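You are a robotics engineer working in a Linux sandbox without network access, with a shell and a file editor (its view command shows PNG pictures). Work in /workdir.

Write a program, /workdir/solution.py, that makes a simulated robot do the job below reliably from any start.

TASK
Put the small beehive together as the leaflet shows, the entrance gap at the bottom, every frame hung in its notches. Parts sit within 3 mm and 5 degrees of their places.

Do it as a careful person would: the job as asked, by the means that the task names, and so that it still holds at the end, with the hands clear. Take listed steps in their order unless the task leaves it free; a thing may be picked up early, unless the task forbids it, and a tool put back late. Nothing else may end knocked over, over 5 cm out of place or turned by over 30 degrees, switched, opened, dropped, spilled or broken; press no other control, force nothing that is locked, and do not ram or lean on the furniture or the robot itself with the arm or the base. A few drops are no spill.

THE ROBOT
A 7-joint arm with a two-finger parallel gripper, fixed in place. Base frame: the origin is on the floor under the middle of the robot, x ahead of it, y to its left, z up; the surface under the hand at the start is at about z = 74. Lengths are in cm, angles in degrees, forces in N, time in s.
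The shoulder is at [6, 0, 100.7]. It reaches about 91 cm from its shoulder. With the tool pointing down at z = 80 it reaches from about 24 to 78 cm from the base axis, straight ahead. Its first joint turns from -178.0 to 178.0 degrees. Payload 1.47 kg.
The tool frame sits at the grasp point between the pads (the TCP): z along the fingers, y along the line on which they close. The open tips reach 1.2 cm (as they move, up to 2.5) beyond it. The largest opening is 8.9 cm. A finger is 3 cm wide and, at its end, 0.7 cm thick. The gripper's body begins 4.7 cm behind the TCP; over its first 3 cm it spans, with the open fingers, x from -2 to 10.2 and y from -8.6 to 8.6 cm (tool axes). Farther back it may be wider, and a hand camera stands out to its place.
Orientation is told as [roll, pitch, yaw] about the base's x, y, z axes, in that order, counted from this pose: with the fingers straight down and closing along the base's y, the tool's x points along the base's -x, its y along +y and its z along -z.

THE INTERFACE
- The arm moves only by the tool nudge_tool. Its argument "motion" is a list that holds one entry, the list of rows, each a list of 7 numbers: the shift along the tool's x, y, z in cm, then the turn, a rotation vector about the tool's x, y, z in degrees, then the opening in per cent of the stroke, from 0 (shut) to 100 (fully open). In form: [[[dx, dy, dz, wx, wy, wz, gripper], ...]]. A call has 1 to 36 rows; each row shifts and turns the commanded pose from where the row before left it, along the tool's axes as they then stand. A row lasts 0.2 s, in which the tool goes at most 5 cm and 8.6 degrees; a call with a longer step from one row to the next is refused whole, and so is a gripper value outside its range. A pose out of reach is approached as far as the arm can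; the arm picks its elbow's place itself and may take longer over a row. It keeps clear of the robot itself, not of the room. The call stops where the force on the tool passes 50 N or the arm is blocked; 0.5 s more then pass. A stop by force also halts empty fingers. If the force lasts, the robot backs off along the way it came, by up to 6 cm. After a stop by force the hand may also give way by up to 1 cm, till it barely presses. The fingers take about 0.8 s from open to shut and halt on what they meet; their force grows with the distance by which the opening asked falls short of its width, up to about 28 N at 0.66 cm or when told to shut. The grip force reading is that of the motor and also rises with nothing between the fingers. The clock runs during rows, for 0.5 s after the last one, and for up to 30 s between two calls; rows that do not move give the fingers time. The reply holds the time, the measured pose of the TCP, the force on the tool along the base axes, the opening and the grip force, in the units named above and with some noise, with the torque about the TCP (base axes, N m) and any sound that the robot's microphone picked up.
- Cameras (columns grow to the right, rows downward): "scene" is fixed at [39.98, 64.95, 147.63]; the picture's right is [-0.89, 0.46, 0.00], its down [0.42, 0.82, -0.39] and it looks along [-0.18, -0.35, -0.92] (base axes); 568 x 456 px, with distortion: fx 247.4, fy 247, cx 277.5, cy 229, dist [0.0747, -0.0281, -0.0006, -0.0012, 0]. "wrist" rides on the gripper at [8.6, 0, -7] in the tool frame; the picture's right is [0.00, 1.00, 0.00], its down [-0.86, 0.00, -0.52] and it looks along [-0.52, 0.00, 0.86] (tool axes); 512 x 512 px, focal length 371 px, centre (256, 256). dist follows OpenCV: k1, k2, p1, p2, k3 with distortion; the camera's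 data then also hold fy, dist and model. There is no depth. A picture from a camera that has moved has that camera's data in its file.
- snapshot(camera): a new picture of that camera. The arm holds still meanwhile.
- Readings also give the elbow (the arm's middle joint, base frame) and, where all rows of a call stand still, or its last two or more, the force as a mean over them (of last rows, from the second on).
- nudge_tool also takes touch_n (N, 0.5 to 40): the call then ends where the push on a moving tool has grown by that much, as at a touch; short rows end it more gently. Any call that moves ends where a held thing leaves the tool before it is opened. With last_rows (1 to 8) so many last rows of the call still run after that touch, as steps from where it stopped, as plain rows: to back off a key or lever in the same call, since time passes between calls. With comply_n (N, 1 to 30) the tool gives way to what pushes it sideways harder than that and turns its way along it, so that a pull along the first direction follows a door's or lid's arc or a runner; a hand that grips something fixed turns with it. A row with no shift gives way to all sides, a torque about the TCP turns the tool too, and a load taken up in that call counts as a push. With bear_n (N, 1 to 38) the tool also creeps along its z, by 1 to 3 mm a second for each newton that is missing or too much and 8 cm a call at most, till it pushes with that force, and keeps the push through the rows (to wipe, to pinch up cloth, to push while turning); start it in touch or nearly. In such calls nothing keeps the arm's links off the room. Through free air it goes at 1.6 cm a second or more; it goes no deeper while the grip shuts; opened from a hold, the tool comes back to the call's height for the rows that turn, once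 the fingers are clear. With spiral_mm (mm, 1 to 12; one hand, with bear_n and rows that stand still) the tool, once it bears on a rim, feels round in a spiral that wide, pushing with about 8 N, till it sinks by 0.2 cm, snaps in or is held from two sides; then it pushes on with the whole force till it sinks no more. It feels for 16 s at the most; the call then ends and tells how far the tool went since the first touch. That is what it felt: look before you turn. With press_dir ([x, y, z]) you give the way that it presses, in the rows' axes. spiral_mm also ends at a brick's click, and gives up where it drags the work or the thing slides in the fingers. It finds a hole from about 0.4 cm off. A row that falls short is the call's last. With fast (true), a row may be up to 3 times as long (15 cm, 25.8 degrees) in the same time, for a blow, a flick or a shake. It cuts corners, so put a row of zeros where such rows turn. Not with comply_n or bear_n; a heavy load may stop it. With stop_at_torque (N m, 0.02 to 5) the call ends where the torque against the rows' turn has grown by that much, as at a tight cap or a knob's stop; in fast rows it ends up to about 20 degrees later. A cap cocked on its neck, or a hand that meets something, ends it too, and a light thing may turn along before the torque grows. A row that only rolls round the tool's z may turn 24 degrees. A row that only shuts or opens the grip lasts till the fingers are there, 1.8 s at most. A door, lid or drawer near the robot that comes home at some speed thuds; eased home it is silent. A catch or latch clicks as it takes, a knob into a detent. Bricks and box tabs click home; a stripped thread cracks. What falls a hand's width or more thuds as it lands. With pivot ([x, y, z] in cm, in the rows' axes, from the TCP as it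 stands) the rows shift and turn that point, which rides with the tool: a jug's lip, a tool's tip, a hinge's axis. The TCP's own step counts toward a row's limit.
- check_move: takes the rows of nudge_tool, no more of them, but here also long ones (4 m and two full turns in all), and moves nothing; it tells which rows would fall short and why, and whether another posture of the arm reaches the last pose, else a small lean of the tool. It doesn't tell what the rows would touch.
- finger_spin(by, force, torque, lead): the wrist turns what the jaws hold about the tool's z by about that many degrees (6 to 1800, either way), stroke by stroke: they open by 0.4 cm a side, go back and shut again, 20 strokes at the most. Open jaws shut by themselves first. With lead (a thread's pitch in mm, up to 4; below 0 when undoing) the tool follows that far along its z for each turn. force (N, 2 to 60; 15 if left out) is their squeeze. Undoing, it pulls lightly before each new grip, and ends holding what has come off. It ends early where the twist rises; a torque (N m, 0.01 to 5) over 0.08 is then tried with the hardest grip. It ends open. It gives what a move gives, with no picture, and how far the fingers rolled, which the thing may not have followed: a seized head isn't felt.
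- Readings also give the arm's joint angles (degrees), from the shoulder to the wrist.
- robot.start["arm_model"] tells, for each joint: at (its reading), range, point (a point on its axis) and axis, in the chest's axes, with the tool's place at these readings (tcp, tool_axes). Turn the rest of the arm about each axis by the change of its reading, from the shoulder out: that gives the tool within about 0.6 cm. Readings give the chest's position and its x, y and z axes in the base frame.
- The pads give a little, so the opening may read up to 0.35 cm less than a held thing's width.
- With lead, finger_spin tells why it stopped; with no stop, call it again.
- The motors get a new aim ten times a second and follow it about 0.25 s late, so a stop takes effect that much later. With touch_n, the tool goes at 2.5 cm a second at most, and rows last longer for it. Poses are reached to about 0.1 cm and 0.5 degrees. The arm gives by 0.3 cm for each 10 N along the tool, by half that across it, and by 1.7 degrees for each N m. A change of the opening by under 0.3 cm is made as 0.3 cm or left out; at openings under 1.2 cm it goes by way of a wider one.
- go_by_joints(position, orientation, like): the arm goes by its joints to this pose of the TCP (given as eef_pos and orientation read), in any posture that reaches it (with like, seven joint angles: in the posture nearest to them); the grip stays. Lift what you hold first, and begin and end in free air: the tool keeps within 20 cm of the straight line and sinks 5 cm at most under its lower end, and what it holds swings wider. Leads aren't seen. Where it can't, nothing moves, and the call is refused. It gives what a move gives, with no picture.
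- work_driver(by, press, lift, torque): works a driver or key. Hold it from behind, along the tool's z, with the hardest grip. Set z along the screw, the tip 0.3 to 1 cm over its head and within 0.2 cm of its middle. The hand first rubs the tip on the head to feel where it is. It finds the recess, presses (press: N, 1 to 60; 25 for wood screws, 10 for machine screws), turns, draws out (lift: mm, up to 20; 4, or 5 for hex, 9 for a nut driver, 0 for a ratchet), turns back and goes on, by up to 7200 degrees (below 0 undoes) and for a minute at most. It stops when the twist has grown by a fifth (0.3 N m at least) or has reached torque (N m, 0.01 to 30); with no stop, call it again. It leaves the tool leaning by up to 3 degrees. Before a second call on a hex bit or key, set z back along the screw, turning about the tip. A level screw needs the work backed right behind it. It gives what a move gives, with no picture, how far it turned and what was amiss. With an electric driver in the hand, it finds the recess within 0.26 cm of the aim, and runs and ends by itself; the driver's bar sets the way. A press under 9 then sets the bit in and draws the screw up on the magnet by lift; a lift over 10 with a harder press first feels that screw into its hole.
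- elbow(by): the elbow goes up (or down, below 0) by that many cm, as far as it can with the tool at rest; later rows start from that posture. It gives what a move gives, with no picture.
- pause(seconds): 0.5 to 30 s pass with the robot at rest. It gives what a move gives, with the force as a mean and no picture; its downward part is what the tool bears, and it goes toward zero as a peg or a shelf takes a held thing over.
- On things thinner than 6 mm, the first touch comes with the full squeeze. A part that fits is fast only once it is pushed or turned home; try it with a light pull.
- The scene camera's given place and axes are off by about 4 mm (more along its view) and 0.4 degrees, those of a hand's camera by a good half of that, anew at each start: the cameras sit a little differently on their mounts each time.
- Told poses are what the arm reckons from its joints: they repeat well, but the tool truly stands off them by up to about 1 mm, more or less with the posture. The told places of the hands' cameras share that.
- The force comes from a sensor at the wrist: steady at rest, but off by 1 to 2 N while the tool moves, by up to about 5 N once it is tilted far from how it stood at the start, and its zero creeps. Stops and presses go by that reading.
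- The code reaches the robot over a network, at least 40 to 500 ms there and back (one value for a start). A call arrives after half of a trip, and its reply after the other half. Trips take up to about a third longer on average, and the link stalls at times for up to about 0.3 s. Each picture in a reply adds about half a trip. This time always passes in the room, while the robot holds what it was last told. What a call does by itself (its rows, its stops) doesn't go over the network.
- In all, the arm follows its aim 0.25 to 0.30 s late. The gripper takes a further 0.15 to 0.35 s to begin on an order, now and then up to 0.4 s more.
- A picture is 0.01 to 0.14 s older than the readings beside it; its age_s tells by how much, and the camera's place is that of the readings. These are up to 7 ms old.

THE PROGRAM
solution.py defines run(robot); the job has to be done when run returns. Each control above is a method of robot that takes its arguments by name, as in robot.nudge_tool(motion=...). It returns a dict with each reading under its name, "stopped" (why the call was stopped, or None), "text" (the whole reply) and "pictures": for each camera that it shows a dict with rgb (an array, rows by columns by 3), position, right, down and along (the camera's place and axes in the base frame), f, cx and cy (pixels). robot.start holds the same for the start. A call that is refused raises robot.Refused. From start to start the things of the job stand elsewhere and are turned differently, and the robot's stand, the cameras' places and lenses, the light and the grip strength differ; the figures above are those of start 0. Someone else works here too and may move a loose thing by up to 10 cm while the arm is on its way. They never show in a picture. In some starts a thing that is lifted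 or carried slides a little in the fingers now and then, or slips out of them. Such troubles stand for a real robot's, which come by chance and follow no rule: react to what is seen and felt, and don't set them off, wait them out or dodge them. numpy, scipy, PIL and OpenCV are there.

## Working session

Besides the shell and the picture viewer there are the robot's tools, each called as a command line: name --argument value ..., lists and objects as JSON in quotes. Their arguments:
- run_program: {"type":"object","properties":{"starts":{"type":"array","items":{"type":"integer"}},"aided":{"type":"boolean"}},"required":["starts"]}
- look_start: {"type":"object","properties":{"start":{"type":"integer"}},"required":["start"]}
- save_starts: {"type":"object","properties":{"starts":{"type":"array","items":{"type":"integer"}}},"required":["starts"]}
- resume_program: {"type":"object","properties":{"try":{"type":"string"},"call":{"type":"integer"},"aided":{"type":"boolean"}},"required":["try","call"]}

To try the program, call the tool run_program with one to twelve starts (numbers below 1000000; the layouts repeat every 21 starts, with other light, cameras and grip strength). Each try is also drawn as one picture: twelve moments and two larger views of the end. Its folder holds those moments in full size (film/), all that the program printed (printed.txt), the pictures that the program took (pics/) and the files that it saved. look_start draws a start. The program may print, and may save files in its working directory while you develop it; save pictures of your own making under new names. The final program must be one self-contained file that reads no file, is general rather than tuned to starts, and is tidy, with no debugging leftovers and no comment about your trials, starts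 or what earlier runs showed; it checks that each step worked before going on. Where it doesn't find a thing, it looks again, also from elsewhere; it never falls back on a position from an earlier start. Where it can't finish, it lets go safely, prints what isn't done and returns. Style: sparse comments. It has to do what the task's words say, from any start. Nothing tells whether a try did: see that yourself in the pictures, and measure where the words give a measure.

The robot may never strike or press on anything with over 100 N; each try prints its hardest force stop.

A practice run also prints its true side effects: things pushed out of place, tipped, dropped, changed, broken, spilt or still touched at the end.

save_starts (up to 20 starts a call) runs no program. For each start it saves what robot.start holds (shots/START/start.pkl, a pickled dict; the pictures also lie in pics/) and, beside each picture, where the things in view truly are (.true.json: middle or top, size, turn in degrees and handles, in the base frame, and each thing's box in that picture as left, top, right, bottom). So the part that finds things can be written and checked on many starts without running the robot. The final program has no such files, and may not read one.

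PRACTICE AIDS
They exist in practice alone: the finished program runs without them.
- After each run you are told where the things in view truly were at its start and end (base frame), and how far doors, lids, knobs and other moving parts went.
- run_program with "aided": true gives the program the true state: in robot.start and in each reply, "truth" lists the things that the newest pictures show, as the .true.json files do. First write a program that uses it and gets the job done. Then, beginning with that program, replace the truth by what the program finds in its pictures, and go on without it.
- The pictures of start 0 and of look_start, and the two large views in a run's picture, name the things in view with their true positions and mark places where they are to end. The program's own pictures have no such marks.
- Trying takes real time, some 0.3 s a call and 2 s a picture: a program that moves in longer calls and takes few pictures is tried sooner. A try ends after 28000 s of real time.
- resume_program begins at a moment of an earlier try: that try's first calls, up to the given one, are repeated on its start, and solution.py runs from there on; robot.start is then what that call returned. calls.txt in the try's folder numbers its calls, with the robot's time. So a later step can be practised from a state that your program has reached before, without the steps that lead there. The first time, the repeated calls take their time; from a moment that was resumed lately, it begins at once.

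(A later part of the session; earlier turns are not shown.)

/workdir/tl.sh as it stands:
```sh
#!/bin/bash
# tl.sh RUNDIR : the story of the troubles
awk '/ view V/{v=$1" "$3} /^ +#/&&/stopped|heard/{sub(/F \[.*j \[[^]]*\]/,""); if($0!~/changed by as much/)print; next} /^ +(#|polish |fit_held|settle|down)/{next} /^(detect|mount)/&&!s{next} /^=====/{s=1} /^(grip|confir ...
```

```bash
cd /workdir; cat src/60_plan*
```

```text
# ---------------------------------------------------------------- room for the hand, and grips

def skin(boxes, spacing):
    """Points all over the faces of these boxes."""
    points = []
    for box in boxes:
        axes = [np.linspace(a, b, int((b - a) / spacing) + 2) for a, b in zip(box[0:6:2], box[1:6:2])]
        grid = np.stack(np.meshgrid(*axes, indexing='ij'), -1)
        inner = np.zeros(grid.shape[:3], bool)
        inner[1:-1, 1:-1, 1:-1] = True
        points.append(grid[~inner])
    return np.vstack(points)


@functools.cache
def hand_points(opening):
    """Points on the finger ends, and on the rest of the hand."""
    wide = opening / 2 + 4.2
    body = [(-2, 2, -wide, wide, -7.7, -4.7), (-3.8, 3.8, -6, 6, -20, -7.7), (2, 10.4, -1.8, 1.8, -12, -5.5),
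            (-7, -3.8, -2, 2, -16, -9), (-5, 5, -5, 5, -32, -20)]
    return skin(finger_boxes(opening)[:4], 0.5), skin(body + finger_boxes(opening)[4:], 1.5)


def distance(points, things, most=5.0, table=True):
    """The least distance from the points to the things, below 0 where they sink in."""
    least = most
    for thing in things:
        shape, p = thing.shape, apply(inv(thing.T), points)
        p = p[((p > shape.low - least) & (p < shape.high + least)).all(1), None]
        if len(p):
            gap = np.maximum(shape.lo - p, p - shape.hi)
            least = min(least, (norm(np.maximum(gap, 0)) + np.minimum(gap.max(2), 0)).min())
    return min(least, points[:, 2].min() - TABLE) if table else least


def forearm_points(T):
    w = wrist_centre(T)
    ahead = turn(UP * azimuth(w + SHOULDER))
    elbow = UPPER_ARM * ahead @ turn([0, plain_posture(T)[1] + 10.2, 0]) @ UP
    return SHOULDER + np.linspace(w, elbow, 12)


def body_room(T, opening, things):
    return min(distance(apply(T, hand_points(opening)[1]), things), distance(forearm_points(T), things, 12) - 7)


@dataclass
class Bar:
    """A part of a thing to pinch, and how the fingers may take it.

    The pose top is the middle of the rim over which they come: x along it, y across. They come open by gap and go
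    open by parting; they may let go with the thing still drop over its seat.
    """
    top: np.ndarray
    thickness: float
    depth: float
    gap: float
    shifts: tuple = (0,)
    leans: tuple = (0,)
    cost: float = 0.0
    drop: float = 0.25
    parting: float = 0.7


def top_bar(top):
    return [Bar(flat(0, 0, top, 90), 1.6, 1.35, 0.45, (0, 1.5, 3), (0, 10, 20), drop=1.0),
            Bar(flat(0, 0, top, 90), 1.6, 0.55, 0.7, (0, 1.5, 3), (0, 10, 20), cost=8.0)]


def walls(top, long_side, thickness, depth, leans, cost=0.0):
    return ([Bar(flat(0, y, top), thickness, depth, 1.8, (0, 2.5, 5), leans, cost) for y in (-long_side, long_side)]
            + [Bar(flat(x, 0, top, 90), 1.2, depth, 1.8, (0, 2, 4), leans, cost + 1) for x in (-8.6, 8.6)])


def all_round(across, *bounds):
    """The bars at all four rims of the mirrored boxes with these bounds, pinched across this axis."""
    for box in mirrored(*bounds, NONE):
        low, high, y = np.array(box[0:6:2]), np.array(box[1:6:2]), np.eye(3)[across]
        for z, depth in itertools.product((side * np.roll(y, k) for k in (1, 2) for side in (-1, 1)), (0.7, 1.05, 2)):
            top = pose((low + high + z * (high - low)) / 2, np.column_stack([np.cross(y, z), y, z]))
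            end = max(abs(top[:3, 0] @ (high - low)) / 2 - 1.2, 0)
            yield Bar(top, y @ (high - low), depth, 2.0, (0, end / 2, end), ANY_LEAN, 8 + 4 / depth, 0, 1.6)


def frame_rims(top):
    return [*all_round(0, -0.8, 0.8, -6.75, 6.75, top - 0.7, top), *all_round(0, -0.5, 0.5, -5.7, 5.7, 0, top - 0.7),
            *all_round(2, -0.8, 0.8, 6.1, 6.75, top - 0.7, top)]


CLEARANCE = 4.5
CROSS = ((0, 1), (0, -1), (1, 0), (-1, 0))
ANY_LEAN = (0, 15, 30, 45, 60)
BARS = {
    'entrance block': [Bar(flat(z=2.7), 1.2, 2.0, 1.6, (0, 2, 4), (0, 15, 30))],
    'brood box': walls(11.2, 6.8, 1.4, 3.4, (0, 15)),
    'honey box': walls(8.5, 6.8, 1.4, 3.4, (0, 15)),
    'deep frame': top_bar(9.2),
    'shallow frame': top_bar(5.7),
    'excluder': walls(1.1, 6.9, 1.2, 0.78, (0,)),
    'crown board': walls(1.1, 6.9, 1.2, 0.68, (0,)),
    'bung': [Bar(flat(z=2, yaw=yaw), 3.3, 1.3, 1.4, leans=(0, 15, 30, 40)) for yaw in range(0, 180, 30)],
    'roof': [Bar(flat(z=6), 1.6, 1.6, 1.8, (0, 1.5, 3), (0, 15, 30, 45))],
}
# Further bars, only for setting a fallen thing up again.
SPARE_BARS = {
    'entrance block': [*all_round(1, -7.9, 7.9, -0.6, 0.6, 0, 2.7), *all_round(2, 1.8, 7.9, -0.6, 0.6, 0, 2.7)],
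    'brood box': walls(11.2, 6.8, 1.4, 4.0, (30, 45, 60), 8),
    'honey box': walls(8.5, 6.8, 1.4, 4.0, (30, 45, 60), 8),
    'deep frame': frame_rims(9.2),
    'shallow frame': frame_rims(5.7),
    'bung': [Bar(flat(yaw=yaw) @ top, 3.3, 1.35, 1.4, (0, 0.8), ANY_LEAN, 8, 0)
             for yaw in range(0, 180, 30) for top in (flat(z=2), pose(0.4 * UP, DOWN))],
}
# The ways up in which a thing can stand; the hand turns it from each of these groups to the one before.
X_UP, Y_UP = [(1, 0, 0), (-1, 0, 0)], [(0, 1, 0), (0, -1, 0)]
STANCES = {
    'entrance block': [[UP], X_UP, [*Y_UP, -UP]],
    'brood box': [[UP], X_UP + Y_UP],
    'honey box': [[UP], X_UP + Y_UP],
    'deep frame': [[UP], Y_UP, X_UP],
    'shallow frame': [[UP], Y_UP, X_UP],
    'bung': [[UP], [turn(UP * yaw)[:, 0] for yaw in range(0, 360, 30)], [-UP]],
}


@dataclass
class Grip:
    """The tool's pose in the thing's frame, and the opening with which it comes."""
    bar: Bar
    tool: np.ndarray
    opening: float
    cost: float = 0.0

    @property
    def firm(self):
        return tilt_of(self.tool @ pose(rot=DOWN)) < 25 and self.bar.cost < 5


def signed(values):
    return sorted({sign * value for value in values for sign in (-1, 1)})


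def grips_on(bar):
    for flip, shift, lean in itertools.product((0, 180), signed(bar.shifts), signed(bar.leans)):
        corner = 1.5 * np.sin(np.radians(lean))
        tips = bar.top @ flat(yaw=flip) @ pose((shift - corner, 0, abs(corner) - bar.depth), turn([0, lean, 0]) @ DOWN)
        cost = bar.cost + 1.5 * abs(shift) + abs(lean) / 8
        yield Grip(bar, tips @ pose((0, 0, -tip_reach(bar.thickness))), bar.thickness + bar.gap, cost)


@functools.cache
def grips(kind, spare=False):
    result = [grip for bar in BARS[kind] for grip in grips_on(bar)]
    for bar in SPARE_BARS.get(kind, []) if spare else []:
        hand = skin([*finger_boxes(bar.thickness + 0.1), (-2, 10.4, 0, 0, -9, -4.2)], 0.6)
        result += [grip for grip in grips_on(bar)
                   if distance(apply(grip.tool, hand), [Thing(kind, np.eye(4))], 0.1, table=False) > 0]
    return result


@functools.cache
def thing_points(kind):
    shape = SHAPES[kind]
    return skin([np.column_stack([shape.low, shape.high]).ravel()], 1.5)


def steep(T):
    return T[2, 2] < -0.44 and abs(T[2, 1]) < 0.77


def awkwardness(T, opening, lift, things):
    """What it costs to have the tool at T and straight above it; infinite where that can't be done."""
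    if not steep(T) or (spin := spare_spin(T)) < 0 or (reach := min(spare_reach(T), spare_reach(lifted(T, lift)))) < 0:
        return np.inf
    if (tips := distance(apply(T, hand_points(opening)[0]), things)) < 0.03 or (body := body_room(T, opening, things)) < 0.4:
        return np.inf
    return (2 * ramp(reach, 2.5, 0) + 2 * ramp(spin, 25, 0) + ramp(spin, 160, 0)
            + ramp(tips, 0.4, 0) + 8 * ramp(body, 2.5, 0.4) + 6 * abs(T[2, 1]) + 3 * ramp(-T[2, 2], 0.7, 0.5))


def ways_to_take(thing, lift, others, spare=False, most=np.inf):
    """The grips with which the thing can be taken where it lies, with their costs, the cheapest first."""
    rated = [(grip.cost + awkwardness(thing.T @ grip.tool, grip.opening, lift, others), grip)
             for grip in grips(thing.kind, spare) if grip.cost < most]
    return sorted((way for way in rated if way[0] < most), key=first)


def best_move(ways, goals, lift, others, most=np.inf):
    """The cost of the best of these ways with the best of the goals (a dict), its grip and that goal's key."""
    best = (most, None, None)
    for (cost, grip), (key, goal) in itertools.product(ways, goals.items()):
        if cost < best[0]:
            parting = lifted(goal @ grip.tool, grip.bar.drop)
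            cost += awkwardness(parting, grip.bar.thickness + grip.bar.parting, lift, others)
            best = min(best, (cost, grip, key), key=first)
    return best


def choose_grip(thing, goals, lift, things, spare=False, most=np.inf):
    others = [other for other in things if other is not thing]
    return best_move(ways_to_take(thing, lift, others, spare, most), goals, lift, others, most)


def way_out(thing, grip):
    """The shift, square to the line on which the fingers close, that takes them off the thing."""
    tool = thing.T @ grip.tool
    way, tips = UP - tool[2, 1] * tool[:3, 1], apply(tool, hand_points(0)[0])
    shift = way / norm(way) * (grip.bar.depth + 0.6)
    while distance(tips + shift, [thing], table=False) < 0.3:
        shift += 0.3 * way
    return shift


def choose_hook(thing, things):
    """The cost of the best way to drag the thing nearer by its handle, the shut fingers behind that, and the pull."""
    bar, others = BARS[thing.kind][0], [other for other in things if other is not thing]
    handle = max((thing.T @ bar.top @ flat(yaw=yaw) for yaw in (0, 180)), key=lambda T: radius(apply(T, (0, 1, 0))))
    near_end = min((-1, 1), key=lambda x: radius(apply(handle, (x, 0, 0))))
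    gaps = [distance(apply(thing.T, thing_points(thing.kind)) - length * handle[:3, 1], others, table=False)
            for length in range(12)]
    length = len(list(itertools.takewhile(lambda gap: gap > min(2, gaps[0] - 0.3), gaps))) - 1
    best = (np.inf, None, None)
    for shift, lean, swing in itertools.product((1.5, 2.5, 3.2), (15, 30, 37, 45, 55), (0, -20, 20)):
        tool = flat(yaw=swing) @ pointing(handle[:3, 3], 0, 180, lean)
        tool[:3, 3] = handle[:3, 3]
        tips = apply(inv(handle) @ tool, hand_points(0)[0])
        tips[:, 2] -= (sink := tips[:, 2].min() + bar.depth - 0.15)
        x, y, _ = min(tips[tips[:, 2] < 0.1], key=lambda point: point[1])
        tool[:3, 3] = apply(handle, (near_end * shift - x, bar.thickness / 2 + 0.7 - y, -sink))
        pull = -length * handle[:3, 1]
        cost = shift + lean / 15 + abs(swing) / 8 + sum(awkwardness(T, 0, 3, others) for T in (tool, pose(pull) @ tool))
        if length > 1 and cost < best[0]:
            best = (cost, Grip(bar, inv(thing.T) @ tool, 0.0, cost), pull)
    return best


def choose_shove(thing, table, things):
    """The shut fingers on top of a hemmed-in thing, and the shift within the table's outline that frees it most."""
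    others, points = [other for other in things if other is not thing], apply(thing.T, thing.shape.points[::2])
    middle, shifts = apply(thing.T, thing.shape.middle), []
    for way, length in itertools.product((turn(UP * angle)[:, 0] for angle in range(0, 360, 20)), (3, 6, 9)):
        gaps = [distance(points + k * way + 0.2 * UP, others, 10, table=False) for k in range(length + 1)]
        outside = min(cv2.pointPolygonTest(table, (middle + length * way)[:2], True), 0)
        nearer = radius(middle) - radius(middle + way)
        gain = gaps[-1] + 0.3 * nearer + 0.05 * length + 10 * (min(gaps) - gaps[0]) + 2 * outside
        shifts.append((gain, length * way))
    shift = max(shifts, key=first)[1]
    places = middle[:2] + np.dstack(np.meshgrid(span(9, 0.5), span(9, 0.5))).reshape(-1, 2)
    heights = [from_above(places + 0.3 * np.array(off), bodies([thing]))[0] for off in ((0, 0), *CROSS)]
    tops = np.column_stack([places, heights[0]])[np.isfinite(heights).all(0)]
    best = (np.inf, None)
    for ahead in (0, 4, 7):
        top = min(tops, key=lambda top: norm((top - middle - ahead * shift / norm(shift))[:2]), default=middle)
        for yaw, lean in itertools.product(range(0, 360, 30), signed((0, 20, 35, 50))):
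            corner = (1.6 * np.sign(lean), 0, -tip_reach(0))
            tool = flat(*top, yaw) @ pose(rot=turn([0, lean, 0]) @ DOWN) @ pose(corner)
            cost = awkwardness(lifted(tool, 0.5), 0, 3, things) + ahead + abs(lean) / 8
            cost += sum(awkwardness(lifted(pose(part * shift) @ tool, 0.5), 0, 3, others) for part in (0.5, 1))
            best = min(best, (cost, tool), key=first)
    return best[1], shift


def free_spots(thing, rests, table, things):
    """The thing in these rests within the table's outline and clear of the things, the nearest places first."""
    points, middle = thing_points(thing.kind)[::3], apply(thing.T, thing.shape.middle)[:2]
    places = itertools.product(*(np.arange(low, high, 3.0) for low, high in zip(table.min(0), table.max(0))))
    places = [place for place in places if cv2.pointPolygonTest(table, place, True) > 4]
    yaws = (0, 30, -30, 90) if tilt_of(thing.T) < 30 else range(0, 360, 45)
    for place in sorted(places, key=lambda place: norm(place - middle)):
        for yaw, rest in itertools.product(yaws, rests):
            spot = Thing(thing.kind, flat(*place, TABLE, yaw_of(thing.T) + yaw) @ rest)
            if (all(overlap(spot, other) == 0 for other in things)
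                    and distance(apply(spot.T, points), things, table=False) > 2.5):
                yield spot


def better_spots(thing, table, others, later, handy):
    """Poses to which one move takes the thing: upright and handy, or else one turn nearer to upright."""
    shape, fallen_over = thing.shape, tilt_of(thing.T) > 30
    stances = [[resting(shape, up) for up in ups] for ups in STANCES.get(thing.kind, [[UP]])]
    ways = ways_to_take(thing, CLEARANCE, others, tilt_of(thing.T) > 10)

    def leads_on(spot, number):
        if number == 0:
            return handy(spot)
        place = apply(spot.T, shape.middle)[:2]
        goals = [flat(*place, TABLE, yaw) @ rest for yaw in range(0, 360, 90) for rest in stances[number - 1]]
        return choose_grip(spot, dict(enumerate(goals)), CLEARANCE, others, True, 28)[1]

    for number, rests in enumerate(stances if fallen_over else stances[:1]):
        rests = [rest for rest in rests if any(steep(rest @ grip.tool) for _, grip in ways)]
        spots = itertools.islice(free_spots(thing, rests, table, others + later), 400)
        spots = (spot.T for spot in spots if best_move(ways, {0: spot.T}, CLEARANCE, others)[1] and leads_on(spot, number))
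        if spots := dict(enumerate(itertools.islice(spots, 10))):
            return spots
    return {}


def fallen(thing, things):
    """Where the thing comes to rest if it falls straight down."""
    T = levelled(thing.T, max(thing.T[2, 3], TABLE))
    while distance(apply(lifted(T, -0.1), thing.shape.points), things) > -0.06:
        T = lifted(T, -0.1)
    return T


def within_reach(q, z):
    """The polar pose q at height z, drawn in as far as the arm needs."""
    q = np.r_[q[:2], z, q[3:]]
    while spare_reach(from_polar(q)) < 0.3 and q[1] > 40:
        q[1] -= 0.5
    return q


def route(start, end, room):
    """The lowest way up, round and down between two polar poses that leaves room, else the roomiest."""
    ends = [(from_polar(q)[:3, 3], room(from_polar(q))) for q in (start, end)]
    best = (-np.inf, None)
    for z in np.arange(max(start[2], end[2]), 128, 3.0).tolist() or [max(start[2], end[2])]:
        stops = [start, within_reach(start, z), within_reach(end, z), end]
        legs = [arc(a, b) for a, b in zip(stops, stops[1:])]
        way = [T for leg in legs for T in leg]
        checked = [T for a, b in zip(way, way[1:]) for T in split(a, b, 2.5, 8)]
        slack = min(room(T) - min(4, *(gap - 0.3 + 0.3 * norm(T[:3, 3] - p) for p, gap in ends)) for T in checked)
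        best = max(best, (slack, legs), key=lambda option: option[0])
        if slack >= 0:
            break
    return best[1]
```

```bash
cd /workdir; sed -n 1,340p src/70_job*
```

```text
# ---------------------------------------------------------------- the job

@dataclass(frozen=True)
class Step:
    """A part, the parts it is lined up with, its place in the hive, how far it sinks into its fit and in all."""
    kind: str
    supports: tuple
    seat: tuple
    fit: float
    lift: float


SLOTS = (-6, -3, 0, 3, 6)
BASE = Step('floor', (), (0, 0, 0), 0.0, 0.0)
STEPS = [
    Step('entrance block', ('floor',), (0, -6.38, 1.2), 2.8, 4.0),
    Step('brood box', ('floor',), (0, 0, 2.8), 1.2, 4.0),
    *(Step('deep frame', ('brood box',), (x, 0, 4.6), 0.9, 10.5) for x in SLOTS),
    Step('excluder', ('brood box',), (0, 0, 14.0), 0.0, 3.0),
    Step('honey box', ('excluder', 'brood box'), (0, 0, 13.1), 2.0, 4.0),
    *(Step('shallow frame', ('honey box',), (x, 0, 15.7), 0.9, 7.0) for x in SLOTS),
    Step('crown board', ('honey box',), (0, 0, 21.6), 0.0, 3.0),
    Step('bung', ('crown board',), (0, 0, 21.6), 0.4, 3.0),
    Step('roof', ('crown board', 'honey box'), (0, 0, 20.7), 2.0, 4.5),
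]
LARGE = ['leaflet', 'floor', 'brood box', 'honey box', 'roof', 'crown board', 'excluder']
SMALL = [step.kind for step in STEPS if step.kind not in LARGE]
FRAMES = ('deep frame', 'shallow frame')
SLIM = (*FRAMES, 'entrance block')
TRAYS = ('excluder', 'crown board')
LIDS = (*TRAYS, 'roof')
SKIRTED = ('brood box', 'honey box', 'roof')
WORKSPACE = ((-5, -80), (100, 85))
RING = (45, 135, 225, 315)
SEATED = (1, 1, 0.05, 0.1, 0.1, 5)
JUST_GRIPPED = (0.15, 0.1, 0.03, 0.3, 0.1, 0.5)
AS_GRIPPED = (0.05, 0.03, 0.02, 0.5, 0.08, 0.1)
SLID = (0.08, 0.03, 0.3, 1.0, 2.0, 0.2)
NUDGES = 0.15 * np.array([(0, 0), (0, 0), *CROSS])


def moves_about(centre, *ranges):
    """All moves that combine these shifts and turns along the axes of the pose centre."""
    twists = np.array(list(itertools.product(*ranges)), float)
    return centre @ poses_of(twists[:, :3], turn(twists[:, 3:])) @ inv(centre)


def best_of(expected, *rivals):
    rival = max(rivals, key=lambda found: found.merit)
    return rival if rival.merit > expected.merit + 0.2 else expected


def top_of(thing):
    return apply(thing.T, UP * thing.shape.high[2])


class Builder:
    def __init__(self, robot):
        self.arm, self.things, self.sweeps = Arm(robot), [], 0
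        self.table = self.held = self.grip = self.bar = self.taken_at = self.lost = None

    def others(self, *things):
        return [other for other in self.things if other not in things]

    def the(self, kind):
        return next(thing for thing in self.things if thing.kind == kind)

    def goal(self, step, yaw=0):
        floor = self.the('floor').T
        poses = [thing.T for thing in self.things if thing.placed and thing.kind in step.supports] or [floor]
        heading = yaw_of(floor)
        heading += np.mean([wrap(yaw_of(T) - heading, 180) for T in poses])
        return flat(*np.mean(poses, 0)[:2, 3], TABLE, heading) @ flat(*step.seat, yaw)

    def goals(self, step):
        return {yaw: self.goal(step, yaw) for yaw in (range(0, 360, 30) if step.kind == 'bung' else (0, 180))}

    def loose(self, kind):
        return [thing for thing in self.things if thing.kind == kind and not thing.placed]

    def on_hive(self, thing):
        return not thing.placed and thing.kind in LARGE[1:] + SMALL and overlap(thing, self.the('floor')) > 0.02

    def steps_left(self):
        return [step for step in STEPS if all(thing.placed != step for thing in self.things)]

    def step_for(self, thing):
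        """The open step whose place the thing is nearest to."""
        steps = (step for step in self.steps_left() if step.kind == thing.kind)
        return min(steps, key=lambda step: norm((thing.T - self.goal(step))[:2, 3]))

    def off_goal(self, thing, step):
        """The yaw of the goal that the thing is nearest to, and the twist by which it stands off that."""
        misses = {yaw: twist_of(inv(goal) @ thing.T) for yaw, goal in self.goals(step).items()}
        return min(misses.items(), key=lambda pair: abs(pair[1][5]))

    def sits_right(self, thing, step):
        miss = self.off_goal(thing, step)[1]
        shift, angle = (0.18, 0.8) if thing.kind in TRAYS else (0.6, 2.5) if thing.kind in SKIRTED else (0.28, 1.5)
        if thing.kind == 'bung':
            return norm(miss[:2]) < shift and abs(miss[2]) < 0.25 and tilt_of(thing.T) < 5
        return norm(miss[:2]) < shift and abs(miss[2]) < 0.25 and tilt_of(thing.T) < 1.5 and abs(miss[5]) < angle

    def scene_at(self, step):
        """The things that will stand about when this step comes, apart from those of its kind."""
        earlier = STEPS[:STEPS.index(step)]
        gone = [other.kind for other in (*earlier, step)]
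        return ([thing for thing in self.things if thing.kind not in gone]
                + [Thing(other.kind, self.goal(other), other) for other in earlier])

    # moving

    def room(self, T):
        others, opening = self.others(self.held), round(max(self.arm.width, self.arm.opening), 1)
        points = hand_points(opening)[0][::3]
        if self.held:
            points = np.vstack([points, apply(inv(self.grip), thing_points(self.held.kind))])
        return min(body_room(T, opening, others), distance(apply(T, points), others))

    def travel(self, T):
        arm = self.arm
        start = to_polar(arm.aim)
        start[3] = 180 - arm.joints[6] + wrap(start[3] - 180 + arm.joints[6])
        up, across, down = route(start, to_polar(T), self.room)
        if arm.follow(up + across) and self.room(arm.aim) > 3:
            arm.straighten()
        if arm.stopped or not arm.follow(down):
            raise Trouble(f'the way was cut short ({arm.stopped})')

    def hover(self, T, height):
        self.travel(from_polar(within_reach(to_polar(T), T[2, 3] + height)))

    # looking

    def view(self):
        view = self.arm.view()
        if self.held:
            if not self.holds():
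                raise Trouble(f'the {self.held.kind} slipped out')
            self.measure_grip(view)
        return view

    def views_of(self, point, distance, spins=RING):
        """Views of the point from about that far, with the hand turned by these spins."""
        self.arm.opening, views = STROKE, []
        for spin in spins if to_polar(self.arm.aim)[3] < 180 else spins[::-1]:
            poses = (pointing(point, distance + more, spin, lean) @ pose((0.45 * (distance + more) - 5.5, 0, 0))
                     for more in (0, 5, 10) for lean in (0, 15, 30, 45))
            T = next((T for T in poses if spare_reach(T) > 0.5 and spare_spin(T) > 0 and self.room(T) > 3), None)
            if T is not None:
                self.travel(T)
                views.append(self.view())
        return views

    def sweep_table(self, shift=0):
        arm, views = self.arm, []
        arm.opening = STROKE
        arm.move(from_polar(within_reach(to_polar(arm.aim), max(arm.aim[2, 3], 114))))
        angles = np.arange(-66, 103, 14) + shift
        for number, angle in enumerate(angles if azimuth(arm.aim[:3, 3]) < 18 else angles[::-1]):
            distance, lean = ((61, 40), (48, 30))[(number + bool(shift)) % 2]
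            self.travel(from_polar([angle, distance, 120, 180, 0, lean]))
            views.append(self.view())
        return views

    def survey(self):
        views = self.sweep_table()
        self.things = detect(views, WORKSPACE, LARGE, [])
        self.calibrate(views)
        self.take_note(detect(views, WORKSPACE, self.missing(), self.things))
        if self.missing():
            self.take_note(detect(views + self.sweep_table(7), WORKSPACE, self.missing(), self.things))
        if 'floor' in self.missing():
            raise Trouble('the floor was not found')
        self.the('floor').placed = BASE
        self.table = cv2.convexHull(np.vstack([footprint(thing) for thing in self.others(*self.loose('leaflet'))]))[:, 0]
        self.calibrate(views + self.views_of(self.the('floor').T[:3, 3], 20))

    def missing(self):
        kinds = LARGE + SMALL
        for thing in self.others():
            if thing.kind in kinds:
                kinds.remove(thing.kind)
        return kinds

    def take_note(self, things):
        self.things += things
        for thing in things:
            if 'frame' in thing.kind and thing.T[2, 3] > TABLE + 0.3:
                self.things.append(Thing('rack', flat(*thing.T[:2, 3], TABLE, yaw_of(thing.T))))

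    def calibrate(self, views):
        parts = [thing for thing in self.things if thing.kind not in ('leaflet', 'rack')]
        error, poses = mount_error(views, bodies(parts))
        self.arm.mount = self.arm.mount @ error
        for thing, T in zip(parts, poses):
            thing.T = T
        LOG('mount', twist_of(self.arm.mount).round(3).tolist())

    def measure(self, thing, views):
        """Updates the thing's place and yaw; False if the views don't show it about there, None if it is hidden."""
        others, level = bodies(self.others(thing)), pose(rot=thing.T[:3, :3].T)
        found = fit(views, thing.shape, thing.T, others, SEATED, level)
        if found.count < 25:
            LOG('measure', thing.kind, 'hidden', found.count)
            return None
        if not found.sound:
            moves = moves_about(thing.T @ level, span(1.2, 0.12), span(1.2, 0.12), [0], [0], [0], span(8, 1))
            start = max((sweep(view, thing.shape, thing.T, others, moves) for view in views[-2:]),
                        key=lambda T: fit(views, thing.shape, T, others, SEATED, level).merit)
            found = best_of(found, fit(views, thing.shape, start, others, SEATED, level))
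        colour = colour_match(views, thing.shape, found.T, others)
        LOG('measure', thing.kind, 'sup %.2f weak %.2f n %d col %.2f' % (found.support, found.weakest, found.count, colour), twist_of(inv(thing.T) @ found.T).round(2).tolist(), found.T[:3, 3].round(2).tolist())
        if found.plausible and found.support > 0.52 and found.support + colour > 1.05:
            thing.T = found.T
            return True
        return False if found.count > 60 else None

    def measure_hive(self, support, views):
        """Updates the pose of this part of the hive, and of all that is joined to it."""
        before = support.T
        seen = self.measure(support, views)
        after, support.T = support.T, before
        move = twist_of(inv(before) @ after)
        if seen is False or (support.kind in TRAYS and (norm(move[:2]) > 0.25 or abs(move[5]) > 1)):
            raise Trouble(f'the {support.kind} is not where it was')
        self.move_hive(before, after)

    def move_hive(self, before, after):
        move = levelled(after, before[2, 3]) @ inv(levelled(before, before[2, 3]))
        for thing in self.things:
            if thing.placed:
                thing.T = move @ thing.T

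    def find_hive(self):
        """Looks at the hive from all round and updates where it stands; returns the views."""
        stack = sorted((thing for thing in self.things if thing.placed and thing.kind in LARGE), key=lambda thing: thing.T[2, 3])
        top, box = stack[-1], [thing for thing in stack if thing.kind not in TRAYS][-1]
        views = self.look_round(top_of(top), 22)
        try:
            self.measure_hive(box, views)
        except Trouble:
            rests = {top.kind: [(LEVEL, top.T[2, 3] - TABLE, *RESTS[top.kind][0][2:])]}
            found = detect(views, (top.T[:2, 3] - 14, top.T[:2, 3] + 14), [top.kind], [], rests)
            if not found:
                raise
            half_turns = round(yaw_of(inv(top.T) @ found[0].T) / 180) if top.kind != 'floor' else 0
            self.move_hive(top.T, found[0].T @ flat(yaw=180 * half_turns))
            self.measure_hive(box, views)
        return views

    def inspect(self):
        """Takes stock of the hive: what sits right counts as placed, what has shifted as loose again."""
        views = self.find_hive()
        for thing in filter(self.on_hive, self.others()):
            step = self.step_for(thing)
            if step.kind == self.steps_left()[0].kind and self.sits_right(thing, step):
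                LOG('inspect accepts', thing.kind, self.off_goal(thing, step)[1].round(2).tolist())
                thing.T, thing.placed = levelled(thing.T, TABLE + step.seat[2]), step
            elif step.kind != self.steps_left()[0].kind or step.kind in SKIRTED:
                if not self.move_aside(thing, step):
                    raise Trouble(f'the {thing.kind} can not be lifted off the hive')
                return self.inspect()
        for thing in self.others():
            if thing.placed and thing.kind in (*TRAYS, 'bung'):
                covered = any(other.placed and other.kind in SKIRTED and top_of(other)[2] > top_of(thing)[2] for other in self.things)
                seen = None if covered else self.measure(thing, views)
                if seen is False or (seen and not self.sits_right(thing, thing.placed)):
                    LOG('inspect rejects', thing.kind, self.off_goal(thing, thing.placed)[1].round(2).tolist())
                    thing.placed = None

    def fit_held(self, view, spread, *ranges):
        """Fits the held thing, from the best of these shifts and turns about the middle of the pads."""
        shape, others, T = self.held.shape, bodies(self.others(self.held)), view.tool @ inv(self.grip)
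        lean = np.degrees(np.arctan2(-view.tool[2, 0], -view.tool[2, 2]))
        pads = pose((0, 0, tip_reach(self.bar.thickness) - self.bar.depth / 2), turn([0, lean, 0]))
        start = sweep(view, shape, T, others, moves_about(view.tool @ pads, *ranges)) if ranges else T
        found = fit([view], shape, start, others, spread, self.grip @ pads)
        LOG('   fit_held', spread, bool(ranges), found.count, '%.2f/%.2f' % (found.support, found.weakest), twist_of(inv(view.tool @ pads) @ found.T @ self.grip @ pads).round(2).tolist())
        return found

    def measure_grip(self, view):
        """Updates how the held thing sits in the fingers, which let it slide and pivot between their pads."""
        found = first = self.fit_held(view, AS_GRIPPED)
        if not found.sound:
            slides = (span(0.12, 0.04), [0], 0.45 + span(0.7, 0.05), [0], span(8, 0.4), [0])
            found = best_of(found, self.fit_held(view, SLID), self.fit_held(view, SLID, *slides))
        LOG('grip', self.held.kind, found.count, '%.2f/%.2f' % (found.support, found.weakest), twist_of(inv(view.tool @ pose((0, 0, 1.9))) @ found.T @ self.grip @ pose((0, 0, 1.9))).round(2).tolist(), '' if found is first else 'SLID')
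        if found.support > 0.3:
            self.grip = inv(found.T) @ view.tool
        self.held.T = view.tool @ inv(self.grip)

    def confirm_grip(self, plain):
        """Checks a new grip. A slim thing lies midway between the pads, which shows how the camera sits on the hand."""
        view, thing = self.arm.view(), self.held
        offsets = (span(0.24, 0.04), span(0.18, 0.02), [0], [0], [0], span(0.5, 0.25))
        found = max(self.fit_held(view, JUST_GRIPPED, *offsets), self.fit_held(view, JUST_GRIPPED), key=lambda f: f.merit)
        LOG('confirm', thing.kind, found.count, '%.2f/%.2f' % (found.support, found.weakest), twist_of(inv(view.tool) @ found.T @ self.grip).round(2).tolist())
        if found.count < 25:
            return
        if not found.plausible:
            if plain:
                raise Trouble(f'the {thing.kind} is not in the fingers as planned')
            return
        offset = np.eye(4)
        if found.sound and plain and thing.kind in SLIM:
            offset = step_of(twist_of(inv(view.tool) @ found.T @ self.grip) * [0, 0.7, 0, 0, 0, 0.7])
            eye = inv(view.tool) @ view.camera
            self.arm.mount = self.arm.mount @ inv(eye) @ inv(offset) @ eye
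        self.grip = inv(found.T) @ view.tool @ offset

    def look_round(self, point, distance):
        """Views from all round, brought into agreement by the large parts that they show."""
        views = self.views_of(point, distance)
        if not views:
            raise Trouble('there is no room to look')
        mount_error(views, bodies(thing for thing in self.others(self.lost) if thing.kind in LARGE[1:]))
        return views

    def search(self, thing):
        """Finds a loose thing again that may have moved or fallen; it is forgotten if it is not near by."""
        self.lost, middle = thing, apply(thing.T, thing.shape.middle)
        views = self.look_round(middle, 26)
        T = polish(views, thing.kind, [thing.T], self.others(thing), least=0.6 if thing.kind == 'bung' else 0.75)
        if T is None:
            near = (other for other in self.loose(thing.kind) if norm((other.T - thing.T)[:2, 3]) < 8)
            self.things = self.others(*near)
            self.find_missing(views, (middle[:2] - 20, middle[:2] + 20), thing.kind)
        else:
            thing.T = T
        self.lost = None

    def find_missing(self, views, area, kind):
        self.take_note(detect(views, area, self.missing(), self.things, least=0.7))
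        if kind in self.missing() and (T := find_stray(views, area, kind, self.things)) is not None:
            self.things.append(Thing(kind, T))

    # handling

    def holds(self):
```

```bash
cd /workdir; sed -n 341,660p src/70_job*; cat src/90_run*
```

```text
        return self.held is not None and self.arm.width > self.bar.thickness - 0.5

    def settle(self, T, point):
        """Steers the measured tool onto T, going by this point of the tool's frame."""
        arm, tried = self.arm, []
        arm.follow(split(arm.aim, T, 2, 4) + [T])
        for number in range(4):
            twist = twist_of(inv(arm.tool) @ T)[3:]
            miss = apply(T, point) - apply(arm.tool, point)
            tried.append((max(norm(miss[:2]) / 0.075, norm(twist) / 0.5), number, arm.aim))
            if tried[-1][0] < 1 or number == 3:
                break
            spun = pose(point) @ pose(rot=turn(twist * (np.abs(twist) > 0.28) * 0.7)) @ pose(-point)
            arm.follow([pose(0.6 * miss) @ arm.aim @ spun] * 2)
        if min(tried)[0] < tried[-1][0] - 0.2:
            arm.follow([min(tried)[2]] * 2)
        LOG('   settle', [float(round(t[0], 1)) for t in tried], (apply(T, point) - apply(arm.tool, point)).round(2).tolist(), twist_of(inv(arm.tool) @ T)[3:].round(1).tolist())

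    def approach(self, thing, choose):
        """Hovers over the thing for the grip that choose() gives; returns that, and what else was chosen."""
        for _ in range(4):
            _, grip, choice = choose()
            if grip is None:
                raise Trouble(f'there is no room to take the {thing.kind}')
            LOG('plan', thing.kind, round(_, 1), grip.bar.depth, grip.bar.thickness, twist_of(grip.tool @ pose(rot=DOWN)).round(1).tolist(), to_polar(thing.T @ grip.tool).round().tolist())
            planned, self.arm.opening = thing.T, grip.opening
            self.hover(thing.T @ grip.tool, 11)
            seen = self.measure(thing, [self.view()])
            if seen is False or (seen is None and grip.firm):
                break
            move = twist_of(inv(planned) @ thing.T)
            if norm(move[:3]) < 0.8 and norm(move[3:]) < 3:
                return grip, choice
        self.lost = thing
        raise Trouble(f'the {thing.kind} is not where it was')

    def reach_down(self, thing, grip):
        arm, T, way = self.arm, thing.T @ grip.tool, way_out(thing, grip)
        self.lost = thing
        if not arm.move(lifted(pose(way) @ T, 1), touch_n=8):
            raise Trouble(f'something is in the way to the {thing.kind}')
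        self.settle(pose(way) @ T, np.zeros(3))
        arm.move(pose(way * (T[2, 3] - arm.tool[2, 3]) / way[2]) @ arm.aim, step=0.2, touch_n=4)
        LOG('   down', round(arm.tool[2, 3] - T[2, 3], 2), arm.stopped)
        if arm.tool[2, 3] > T[2, 3] + 0.25:
            raise Trouble(f'the fingers did not get down beside the {thing.kind}')

    def take(self, thing, goals, lift, spare=False):
        """Picks the thing up with a grip that suits one of the goals (a dict); returns that goal's key."""
        arm = self.arm
        grip, choice = self.approach(thing, lambda: choose_grip(thing, goals, lift, self.things, spare))
        self.reach_down(thing, grip)
        arm.fingers(0)
        if not -0.5 < arm.width - grip.bar.thickness < 0.3:
            arm.fingers(grip.opening)
            raise Trouble(f'the fingers missed the {thing.kind}')
        self.held, self.bar, self.taken_at = thing, grip.bar, (arm.aim, thing.T)
        self.grip = grip.tool @ step_of(twist_of(inv(thing.T @ grip.tool) @ arm.tool) * [1, 0, 1, 0, 1, 0])
        self.confirm_grip(plain=tilt_of(thing.T) < 1 and not spare)
        if not arm.rise(lift, step=1.0) or not self.holds():
            raise Trouble(f'the {thing.kind} did not come up')
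        return choice

    def release(self):
        arm, thing = self.arm, self.held
        if thing.kind in TRAYS:
            arm.rise(0.15)
        thing.T, self.held = arm.tool @ inv(self.grip), None
        arm.fingers(self.bar.thickness + self.bar.parting)
        arm.move(pose(way_out(thing, Grip(self.bar, self.grip, 0.0))) @ arm.aim, step=0.6)

    def line_up(self, step, views):
        if step.kind not in LIDS:
            self.measure_hive(self.the(step.supports[0]), views)

    def bring(self, step, yaw):
        """Carries the held thing to just over its fit; returns a view of the hive from on the way."""
        arm = self.arm
        self.hover(self.goal(step, yaw) @ self.grip, step.lift + 2.5)
        view = self.view()
        self.line_up(step, [view])
        arm.move(lifted(self.goal(step, yaw), step.lift) @ self.grip, step=1.5, angle=4)
        if not arm.move(lifted(self.goal(step, yaw), step.fit + 0.7) @ self.grip, step=0.5, touch_n=5):
            raise Trouble(f'the {self.held.kind} caught on its way down')
        return view

    def lower(self, goal):
        """Lowers the held thing till it bears; tells how far it then is over its place."""
        arm, thing = self.arm, self.held
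        arm.rise(goal[2, 3] - 0.9 - (arm.tool @ inv(self.grip))[2, 3], step=0.12, touch_n=9)
        self.view()
        miss = twist_of(inv(goal) @ thing.T)
        LOG('touch', miss.round(2).tolist(), arm.force.tolist(), arm.torque.tolist())
        return miss[2] if norm(miss[3:5]) < 2.5 else max(miss[2], 1.1)

    def seat(self, step, yaw, views):
        arm, thing = self.arm, self.held
        mating = UP * (thing.shape.high[2] - 0.7 if thing.kind in FRAMES else 0)
        home = self.bar.drop + (0 if thing.kind == 'bung' else 0.35 if thing.kind in TRAYS else 0.05)
        for attempt, nudge in enumerate(NUDGES):
            self.line_up(step, views + [self.view()])
            goal, views, hanging = self.goal(step, yaw), [], self.grip
            self.settle(lifted(goal @ flat(*nudge), step.fit + 0.5) @ self.grip, apply(inv(self.grip), mating))
            height = self.lower(goal)
            if thing.kind in SKIRTED and height > 0.7 and attempt > 1:
                arm.feel_round()
                height = self.lower(goal)
            if thing.kind not in FRAMES and home < height < step.fit - 0.3:
                height = self.lower(goal)
            if height < home:
                return self.release()
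            arm.rise(goal[2, 3] + step.fit + 0.7 - thing.T[2, 3], step=0.4)
            self.grip = hanging
        raise Trouble(f'the {thing.kind} does not go down')

    def tap(self, z, force):
        """Presses down with shut fingers and tells how far over z they came to rest."""
        arm = self.arm
        arm.fingers(0)
        tips = hand_points(0)[0]
        arm.rise(z - 0.45 - force / 24 - apply(arm.aim, tips)[:, 2].min(), step=0.15, touch_n=force)
        height = apply(arm.tool, tips)[:, 2].min() - z
        arm.rise(2, step=1.0)
        LOG('tap', round(height, 2), '' if abs(height) < 0.22 else 'BAD')
        return height

    def check(self, step, thing, yaw):
        """Makes sure that the thing is at its place: small ones by touch, the rest by sight."""
        arm, thing.T = self.arm, self.goal(step, yaw)
        if thing.kind == 'bung':
            arm.move(pointing(top_of(thing), 4.5, to_polar(arm.aim)[3]))
        if thing.kind in (*FRAMES, 'bung'):
            for force in (6, 16, 26, 38) if thing.kind == 'bung' else (6,):
                if not 0.22 <= (height := self.tap(top_of(thing)[2], force)) < 0.5:
                    break
            good, thing.T = abs(height) < 0.22, lifted(thing.T, max(height, 0))
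        else:
            self.back_off(9)
            views = [self.view()]
            if step.kind in SMALL:
                self.line_up(step, views)
            thing.T = self.goal(step, yaw)
            good = self.measure(thing, views) and self.sits_right(thing, step)
            LOG('check', thing.kind, self.off_goal(thing, step)[1].round(2).tolist(), 'ok' if good else 'BAD')
        if not good:
            raise Trouble(f'the {thing.kind} is not at its place')
        thing.T, thing.placed, self.lost = levelled(thing.T, TABLE + step.seat[2]), step, None

    def back_off(self, height):
        self.arm.opening = max(self.arm.opening, 4.0)
        self.arm.move(from_polar(within_reach(to_polar(self.arm.aim), self.arm.aim[2, 3] + height)))

    def put_down(self, tool, T):
        """Sets the held thing down at T, with the tool at this pose."""
        arm, thing = self.arm, self.held
        if norm(arm.aim[:3, 3] - tool[:3, 3]) > 0.5:
            self.hover(tool, CLEARANCE)
            self.view()
            tool = T @ self.grip
            if arm.move(lifted(tool, 1.5), step=0.5, touch_n=5):
                self.settle(lifted(tool, 1), np.zeros(3))
                arm.rise(-1.4, step=0.15, touch_n=4)
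            if not self.holds():
                raise Trouble(f'the {thing.kind} slipped out')
        self.release()
        thing.T, self.lost = T, None

    def move_aside(self, thing, step):
        """Moves the thing to a spot where it can be gripped better for this step; False if there is none."""
        later, goals = self.scene_at(step), self.goals(step)
        spots = better_spots(thing, self.table, self.others(thing), later,
                             lambda spot: choose_grip(spot, goals, step.lift, later, most=3.0)[1])
        LOG('aside', thing.kind, len(spots), [T[2, :3].round(1).tolist() for T in spots.values()][:1])
        if not spots:
            return False
        spot = spots[self.take(thing, spots, CLEARANCE, spare=tilt_of(thing.T) > 10)]
        self.put_down(spot @ self.grip, spot)
        return True

    def shove(self, thing):
        """Slides a thing that the fingers can't get round into the open, with their tips on top of it."""
        arm, (tool, shift) = self.arm, choose_shove(thing, self.table, self.things)
        if tool is None:
            raise Trouble(f'there is no room to take the {thing.kind}')
        arm.opening, self.lost = 0, thing
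        self.hover(tool, 6)
        arm.move(lifted(tool, 1))
        arm.rise(-1.6, step=0.15, touch_n=4)
        arm.slide(shift, 14 if thing.kind in LARGE else 4)
        arm.rise(3, step=1.0)
        thing.T = pose(0.8 * shift) @ thing.T

    def drag_nearer(self, thing):
        """Pulls the thing by its handle; False if that would not bring it nearer."""
        arm, centre = self.arm, thing.T[:3, 3]
        _, hook, pull = choose_hook(thing, self.things)
        if hook is None or radius(centre + pull) > radius(centre) - 3:
            return False
        hook, pull = self.approach(thing, lambda: choose_hook(thing, self.things))
        self.reach_down(thing, hook)
        start = arm.tool[:3, 3]
        arm.move(pose(pull) @ arm.aim, step=0.5, touch_n=20)
        way = arm.tool[:3, 3] - start
        arm.move(pose(3 * UP - pull / norm(pull)) @ arm.aim, step=1.0)
        thing.T = pose(way * [0.8, 0.8, 0]) @ thing.T
        LOG('drag', way.round(2).tolist())
        self.search(thing)
        return True

    def fetch(self, thing, step):
        """Brings a thing that can't be gripped firmly where it lies to a better spot."""
        for _ in range(6):
            grip = choose_grip(thing, self.goals(step), step.lift, self.things)[1]
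            if grip and grip.firm:
                break
            if not (thing.kind == 'roof' and self.drag_nearer(thing)) and not self.move_aside(thing, step):
                if grip:
                    break
                self.shove(thing)
                raise Trouble(f'there was no room to take the {thing.kind}')
            thing = self.pick(step)
        return thing

    def make_room(self, step):
        """Moves aside what the hand couldn't get at well once the box of this step is on."""
        for later in {other.kind: other for other in STEPS[-2:STEPS.index(step):-1]}.values():
            scene, goals = self.scene_at(later), self.goals(later)
            for thing in self.loose(later.kind):
                now = choose_grip(thing, goals, later.lift, [other for other in scene if not other.placed])[0]
                if choose_grip(thing, goals, later.lift, scene)[0] > now + 5:
                    self.move_aside(thing, later)

    def recover(self):
        """Gets the hand empty and clear again."""
        arm = self.arm
        arm.rest()
        if self.holds():
            self.put_down(*self.taken_at)
        elif self.held:
            LOG('DROPPED', self.held.kind, arm.tool[:3, 3].round(1))
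            self.held.T = arm.tool @ inv(self.grip)
            self.held.T, self.held = fallen(self.held, self.others(self.held)), None
        arm.rise(4, step=1.0)

    def pick(self, step):
        """The thing to use for this step: one that lies on the hive already, one that fell, or else the handiest."""
        if not self.loose(step.kind):
            self.sweeps += 1
            self.find_missing(self.sweep_table(5 * self.sweeps % 14), WORKSPACE, step.kind)
            for thing in self.loose(step.kind):
                self.search(thing)
        if not self.loose(step.kind):
            raise Trouble(f'no {step.kind} was found')
        return min(self.loose(step.kind), key=lambda thing: (
            not self.on_hive(thing), tilt_of(thing.T) < 3, choose_grip(thing, self.goals(step), step.lift, self.things)[0]))

    def fit_in(self, step):
        LOG('=====', step.kind, step.seat)
        if step.kind.endswith('box'):
            self.make_room(step)
        thing = self.pick(step)
        step = self.step_for(thing) if self.on_hive(thing) else step
        yaw, miss = self.off_goal(thing, step)
        if norm(miss[:2]) < 1.5 and norm(miss[3:]) < 16 and miss[2] < step.fit + 0.7:
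            self.take(thing, {yaw: self.goal(step, yaw)}, step.fit + 0.9 - miss[2])
            self.seat(step, yaw, [])
        else:
            thing = self.fetch(thing, step)
            yaw = self.take(thing, self.goals(step), step.lift)
            self.seat(step, yaw, [self.bring(step, yaw)])
        self.check(step, thing, yaw)
        for coming in self.steps_left()[:1]:
            if coming.kind in LIDS:
                self.back_off(10)
                self.measure_hive(self.the(coming.supports[0]), [self.view()])

    def build(self):
        troubles, troubled, hive_in_doubt = collections.Counter(), False, False
        while steps := self.steps_left():
            try:
                if troubled:
                    self.recover()
                    troubled = False
                elif self.table is None:
                    self.survey()
                elif self.lost:
                    self.search(self.lost)
                elif hive_in_doubt:
                    self.inspect()
                    hive_in_doubt = False
                else:
                    self.fit_in(steps[0])
            except Trouble as trouble:
                LOG('TROUBLE', trouble)
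                troubles[steps[0]] += 1
                if troubles[steps[0]] > 8:
                    raise
                troubled = True
                hive_in_doubt |= self.table is not None and norm((self.arm.tool - self.the('floor').T)[:2, 3]) < 22

    def let_go(self):
        """Puts back what the hand holds, or else lowers it where it is, and leaves."""
        arm = self.arm
        with contextlib.suppress(Trouble):
            self.recover()
        if self.holds():
            arm.rise(TABLE - (arm.tool @ inv(self.grip))[2, 3], step=0.4, touch_n=5)
            self.release()
        self.back_off(10)


def run(robot):
    builder = Builder(robot)
    try:
        builder.build()
    except Trouble as trouble:
        with contextlib.suppress(Trouble):
            builder.let_go()
        print(f'Stopped: {trouble}. Not put in place:', ', '.join(step.kind for step in builder.steps_left()))
    else:
        print('The hive is put together.')
```

```bash
cd /workdir; ls runs | tail -30; cat st.sh; cat mkdev.sh; cat mkslip.sh; grep -h "^.*measure " runs/02[5-9]*/log.txt runs/03*/log.txt | grep sup | awk '{for(i=1;i<=NF;i++){if($i=="sup")s=$(i+1); if($i=="weak")w=$(i+1); if($i=="col")c=$(i+1)}; if(s+w<1.15) print}' | cut -c1-150 | sort | head -100
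```

```text
025_start35
026_start0
027_start21
028_start15
028_start16
028_start17
028_start19
029_start36
029_start37
029_start38
029_start40
029_start41
029_start42
029_start43
029_start44
029_start45
029_start46
029_start47
029_start48
030_start47
031_start47
032_start36
033_start0
033_start1
033_start2
033_start3
033_start4
033_start5
033_start6
033_start7
#!/bin/bash
# st.sh RUN [width] : troubles only
for d in /workdir/runs/$1*; do echo "## $(basename $d): $(tail -1 $d/printed.txt | cut -c1-120)"; /workdir/tl.sh $(basename $d) ${2:-120} | awk '/=====/{st=$0; next} /TROUBLE|DROPPED|inspect|left the|heard|aside|BAD|polished|Error|\] detect/{if(/practice slip/)next; if(/aside/&&!t)next; if(/polished|detect/&&!t)next; if(/TROUBLE|DROPPED/)t=1; if(st&&!/DROPPED/)print st; st=""; print} /check.* ok|tap [-0-9.]* $/{t=0}' | head -${3:-24}; done
#!/bin/bash
# mkdev.sh [X.py] : dev build with the recorder
cd /workdir; ./build.sh; if [ -n "$1" ]; then cat core.py "$@" dev/rec.py > solution.py; else cat full.py dev/rec.py > solution.py; fi
#!/bin/bash
# mkslip.sh "{(kind, nth carry): fraction of the way}" [last kind to build] : dev build with practice drops
cd /workdir; ./build.sh; { cat full.py; echo "SLIPS = $1"; [ -n "$2" ] && echo "STEPS_ALL = list(STEPS); _left = Builder.steps_left; Builder.steps_left = lambda self: [s for s in _left(self) if STEPS.index(s) <= $2]"; cat dev/slip.py dev/rec.py; } > solution.py
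measure brood box sup 0.07 weak 0.07 n 527 col 0.10 [-0.09, 0.08, -0.0, -0.0, 0.0, 0.55] [42.25, 50.04, 73.97]
measure brood box sup 0.11 weak 0.08 n 496 col 0.18 [-0.02, 0.01, -0.01, 0.0, -0.0, -0.0] [38.7, 50.37, 77.96]
measure brood box sup 0.34 weak 0.15 n 42 col 0.10 [-0.07, -0.03, 0.0, -0.0, 0.0, 1.42] [53.1, -10.16, 76.8]
measure brood box sup 0.44 weak 0.43 n 46 col 0.00 [-0.11, 0.47, -0.0, -0.0, 0.0, -3.84] [52.6, -10.2, 76.8]
measure brood box sup 0.52 weak 0.49 n 31 col 0.00 [-0.12, 0.62, -0.0, -0.0, -0.0, -2.16] [52.45, -10.21, 76.8]
measure brood box sup 0.59 weak 0.40 n 28 col 0.00 [0.07, 0.61, -0.0, -0.0, 0.0, -1.34] [52.46, -10.03, 76.8]
measure bung sup 0.03 weak 0.02 n 128 col 0.00 [0.05, -0.06, -0.0, 0.0, -0.0, -0.0] [62.96, 24.87, 73.94]
measure bung sup 0.55 weak 0.56 n 120 col 0.99 [0.13, 0.02, -0.09, -0.14, -1.14, -0.0] [51.09, 37.73, 95.59]
measure deep frame sup 0.17 weak 0.12 n 181 col 0.94 [-0.03, 0.11, 0.01, -0.36, -0.0, -0.51] [19.9, 50.12, 84.21]
measure deep frame sup 0.18 weak 0.15 n 144 col 0.43 [0.0, -0.3, 0.17, 0.43, -0.05, -0.09] [40.52, 40.52, 75.06]
measure deep frame sup 0.24 weak 0.25 n 95 col 0.50 [-0.12, 0.01, 0.0, 0.0, -0.0, 0.35] [27.53, 40.05, 74.61]
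measure deep frame sup 0.25 weak 0.27 n 182 col 0.77 [0.24, 0.96, 1.45, 3.33, -0.5, -0.2] [31.76, 44.29, 75.17]
measure deep frame sup 0.32 weak 0.31 n 102 col 0.26 [-0.02, 0.03, 0.01, 0.09, -0.0, 0.18] [24.69, 43.76, 84.43]
measure deep frame sup 0.36 weak 0.35 n 222 col 0.48 [-0.02, 0.62, 1.93, 3.13, 0.0, -0.01] [35.47, 42.49, 74.83]
measure deep frame sup 0.37 weak 0.33 n 100 col 0.18 [0.05, -0.15, -0.0, 0.0, 0.0, -1.75] [34.45, 0.93, 74.61]
measure deep frame sup 0.47 weak 0.47 n 100 col 0.95 [0.2, 0.04, -0.0, -0.0, 0.0, -1.29] [33.73, 11.22, 74.6]
measure deep frame sup 0.53 weak 0.54 n 99 col 0.98 [0.03, -0.04, -0.0, -0.0, 0.0, 0.18] [33.66, 14.46, 74.6]
measure entrance block sup 0.31 weak 0.31 n 117 col 0.03 [0.9, 1.14, -0.0, 0.03, 0.03, -6.58] [46.28, 28.51, 77.98]
measure entrance block sup 0.51 weak 0.47 n 114 col 0.00 [-0.19, 1.07, 0.02, -0.16, -0.09, 5.23] [43.57, -11.04, 77.98]
measure excluder sup 0.58 weak 0.32 n 320 col 0.75 [0.05, -0.08, 0.0, 0.0, -0.02, 0.02] [14.84, 61.41, 74.02]
measure excluder sup 0.59 weak 0.32 n 314 col 0.75 [-0.0, 0.01, 0.01, 0.0, -0.01, -0.04] [14.83, 61.46, 74.04]
measure excluder sup 0.59 weak 0.32 n 319 col 0.76 [0.04, -0.03, 0.0, 0.0, -0.02, -0.07] [14.84, 61.46, 74.04]
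measure excluder sup 0.59 weak 0.33 n 315 col 0.75 [0.0, 0.04, 0.02, 0.01, -0.02, 0.04] [14.81, 61.43, 74.03]
measure excluder sup 0.59 weak 0.33 n 317 col 0.75 [0.05, -0.02, -0.01, -0.01, -0.02, -0.07] [14.85, 61.47, 74.03]
measure excluder sup 0.59 weak 0.33 n 318 col 0.75 [-0.0, 0.02, 0.0, 0.0, -0.01, 0.05] [14.84, 61.46, 74.03]
measure excluder sup 0.59 weak 0.33 n 318 col 0.75 [-0.05, 0.03, 0.01, 0.01, -0.02, 0.09] [14.8, 61.44, 74.04]
measure excluder sup 0.59 weak 0.33 n 320 col 0.76 [-0.0, -0.02, -0.01, -0.0, -0.02, -0.02] [14.86, 61.45, 74.03]
measure honey box sup 0.40 weak 0.39 n 395 col 0.31 [-0.87, 0.9, 0.12, 0.07, -0.66, 1.59] [58.16, -36.1, 74.08]
measure roof sup 0.65 weak 0.33 n 220 col 0.97 [-0.0, -0.02, 0.04, 0.0, 0.01, -0.01] [51.36, 37.66, 95.21]
measure roof sup 0.67 weak 0.32 n 219 col 0.96 [0.03, -0.01, 0.02, 0.01, 0.01, -0.04] [51.37, 37.68, 95.24]
measure roof sup 0.67 weak 0.35 n 219 col 0.96 [-0.01, 0.01, 0.01, 0.0, 0.01, 0.01] [51.37, 37.67, 95.24]
measure roof sup 0.68 weak 0.33 n 220 col 0.96 [-0.03, -0.01, 0.01, 0.01, -0.0, 0.03] [51.38, 37.65, 95.23]
measure roof sup 0.68 weak 0.33 n 223 col 0.96 [-0.0, 0.02, -0.03, 0.0, 0.01, 0.01] [51.36, 37.66, 95.21]
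measure roof sup 0.68 weak 0.35 n 218 col 0.97 [0.01, -0.02, 0.03, 0.0, 0.01, -0.02] [51.37, 37.68, 95.24]
measure shallow frame sup 0.76 weak 0.08 n 100 col 0.55 [0.05, -0.0, 0.01, 0.0, -0.0, 0.05] [56.07, 11.0, 74.63]
```

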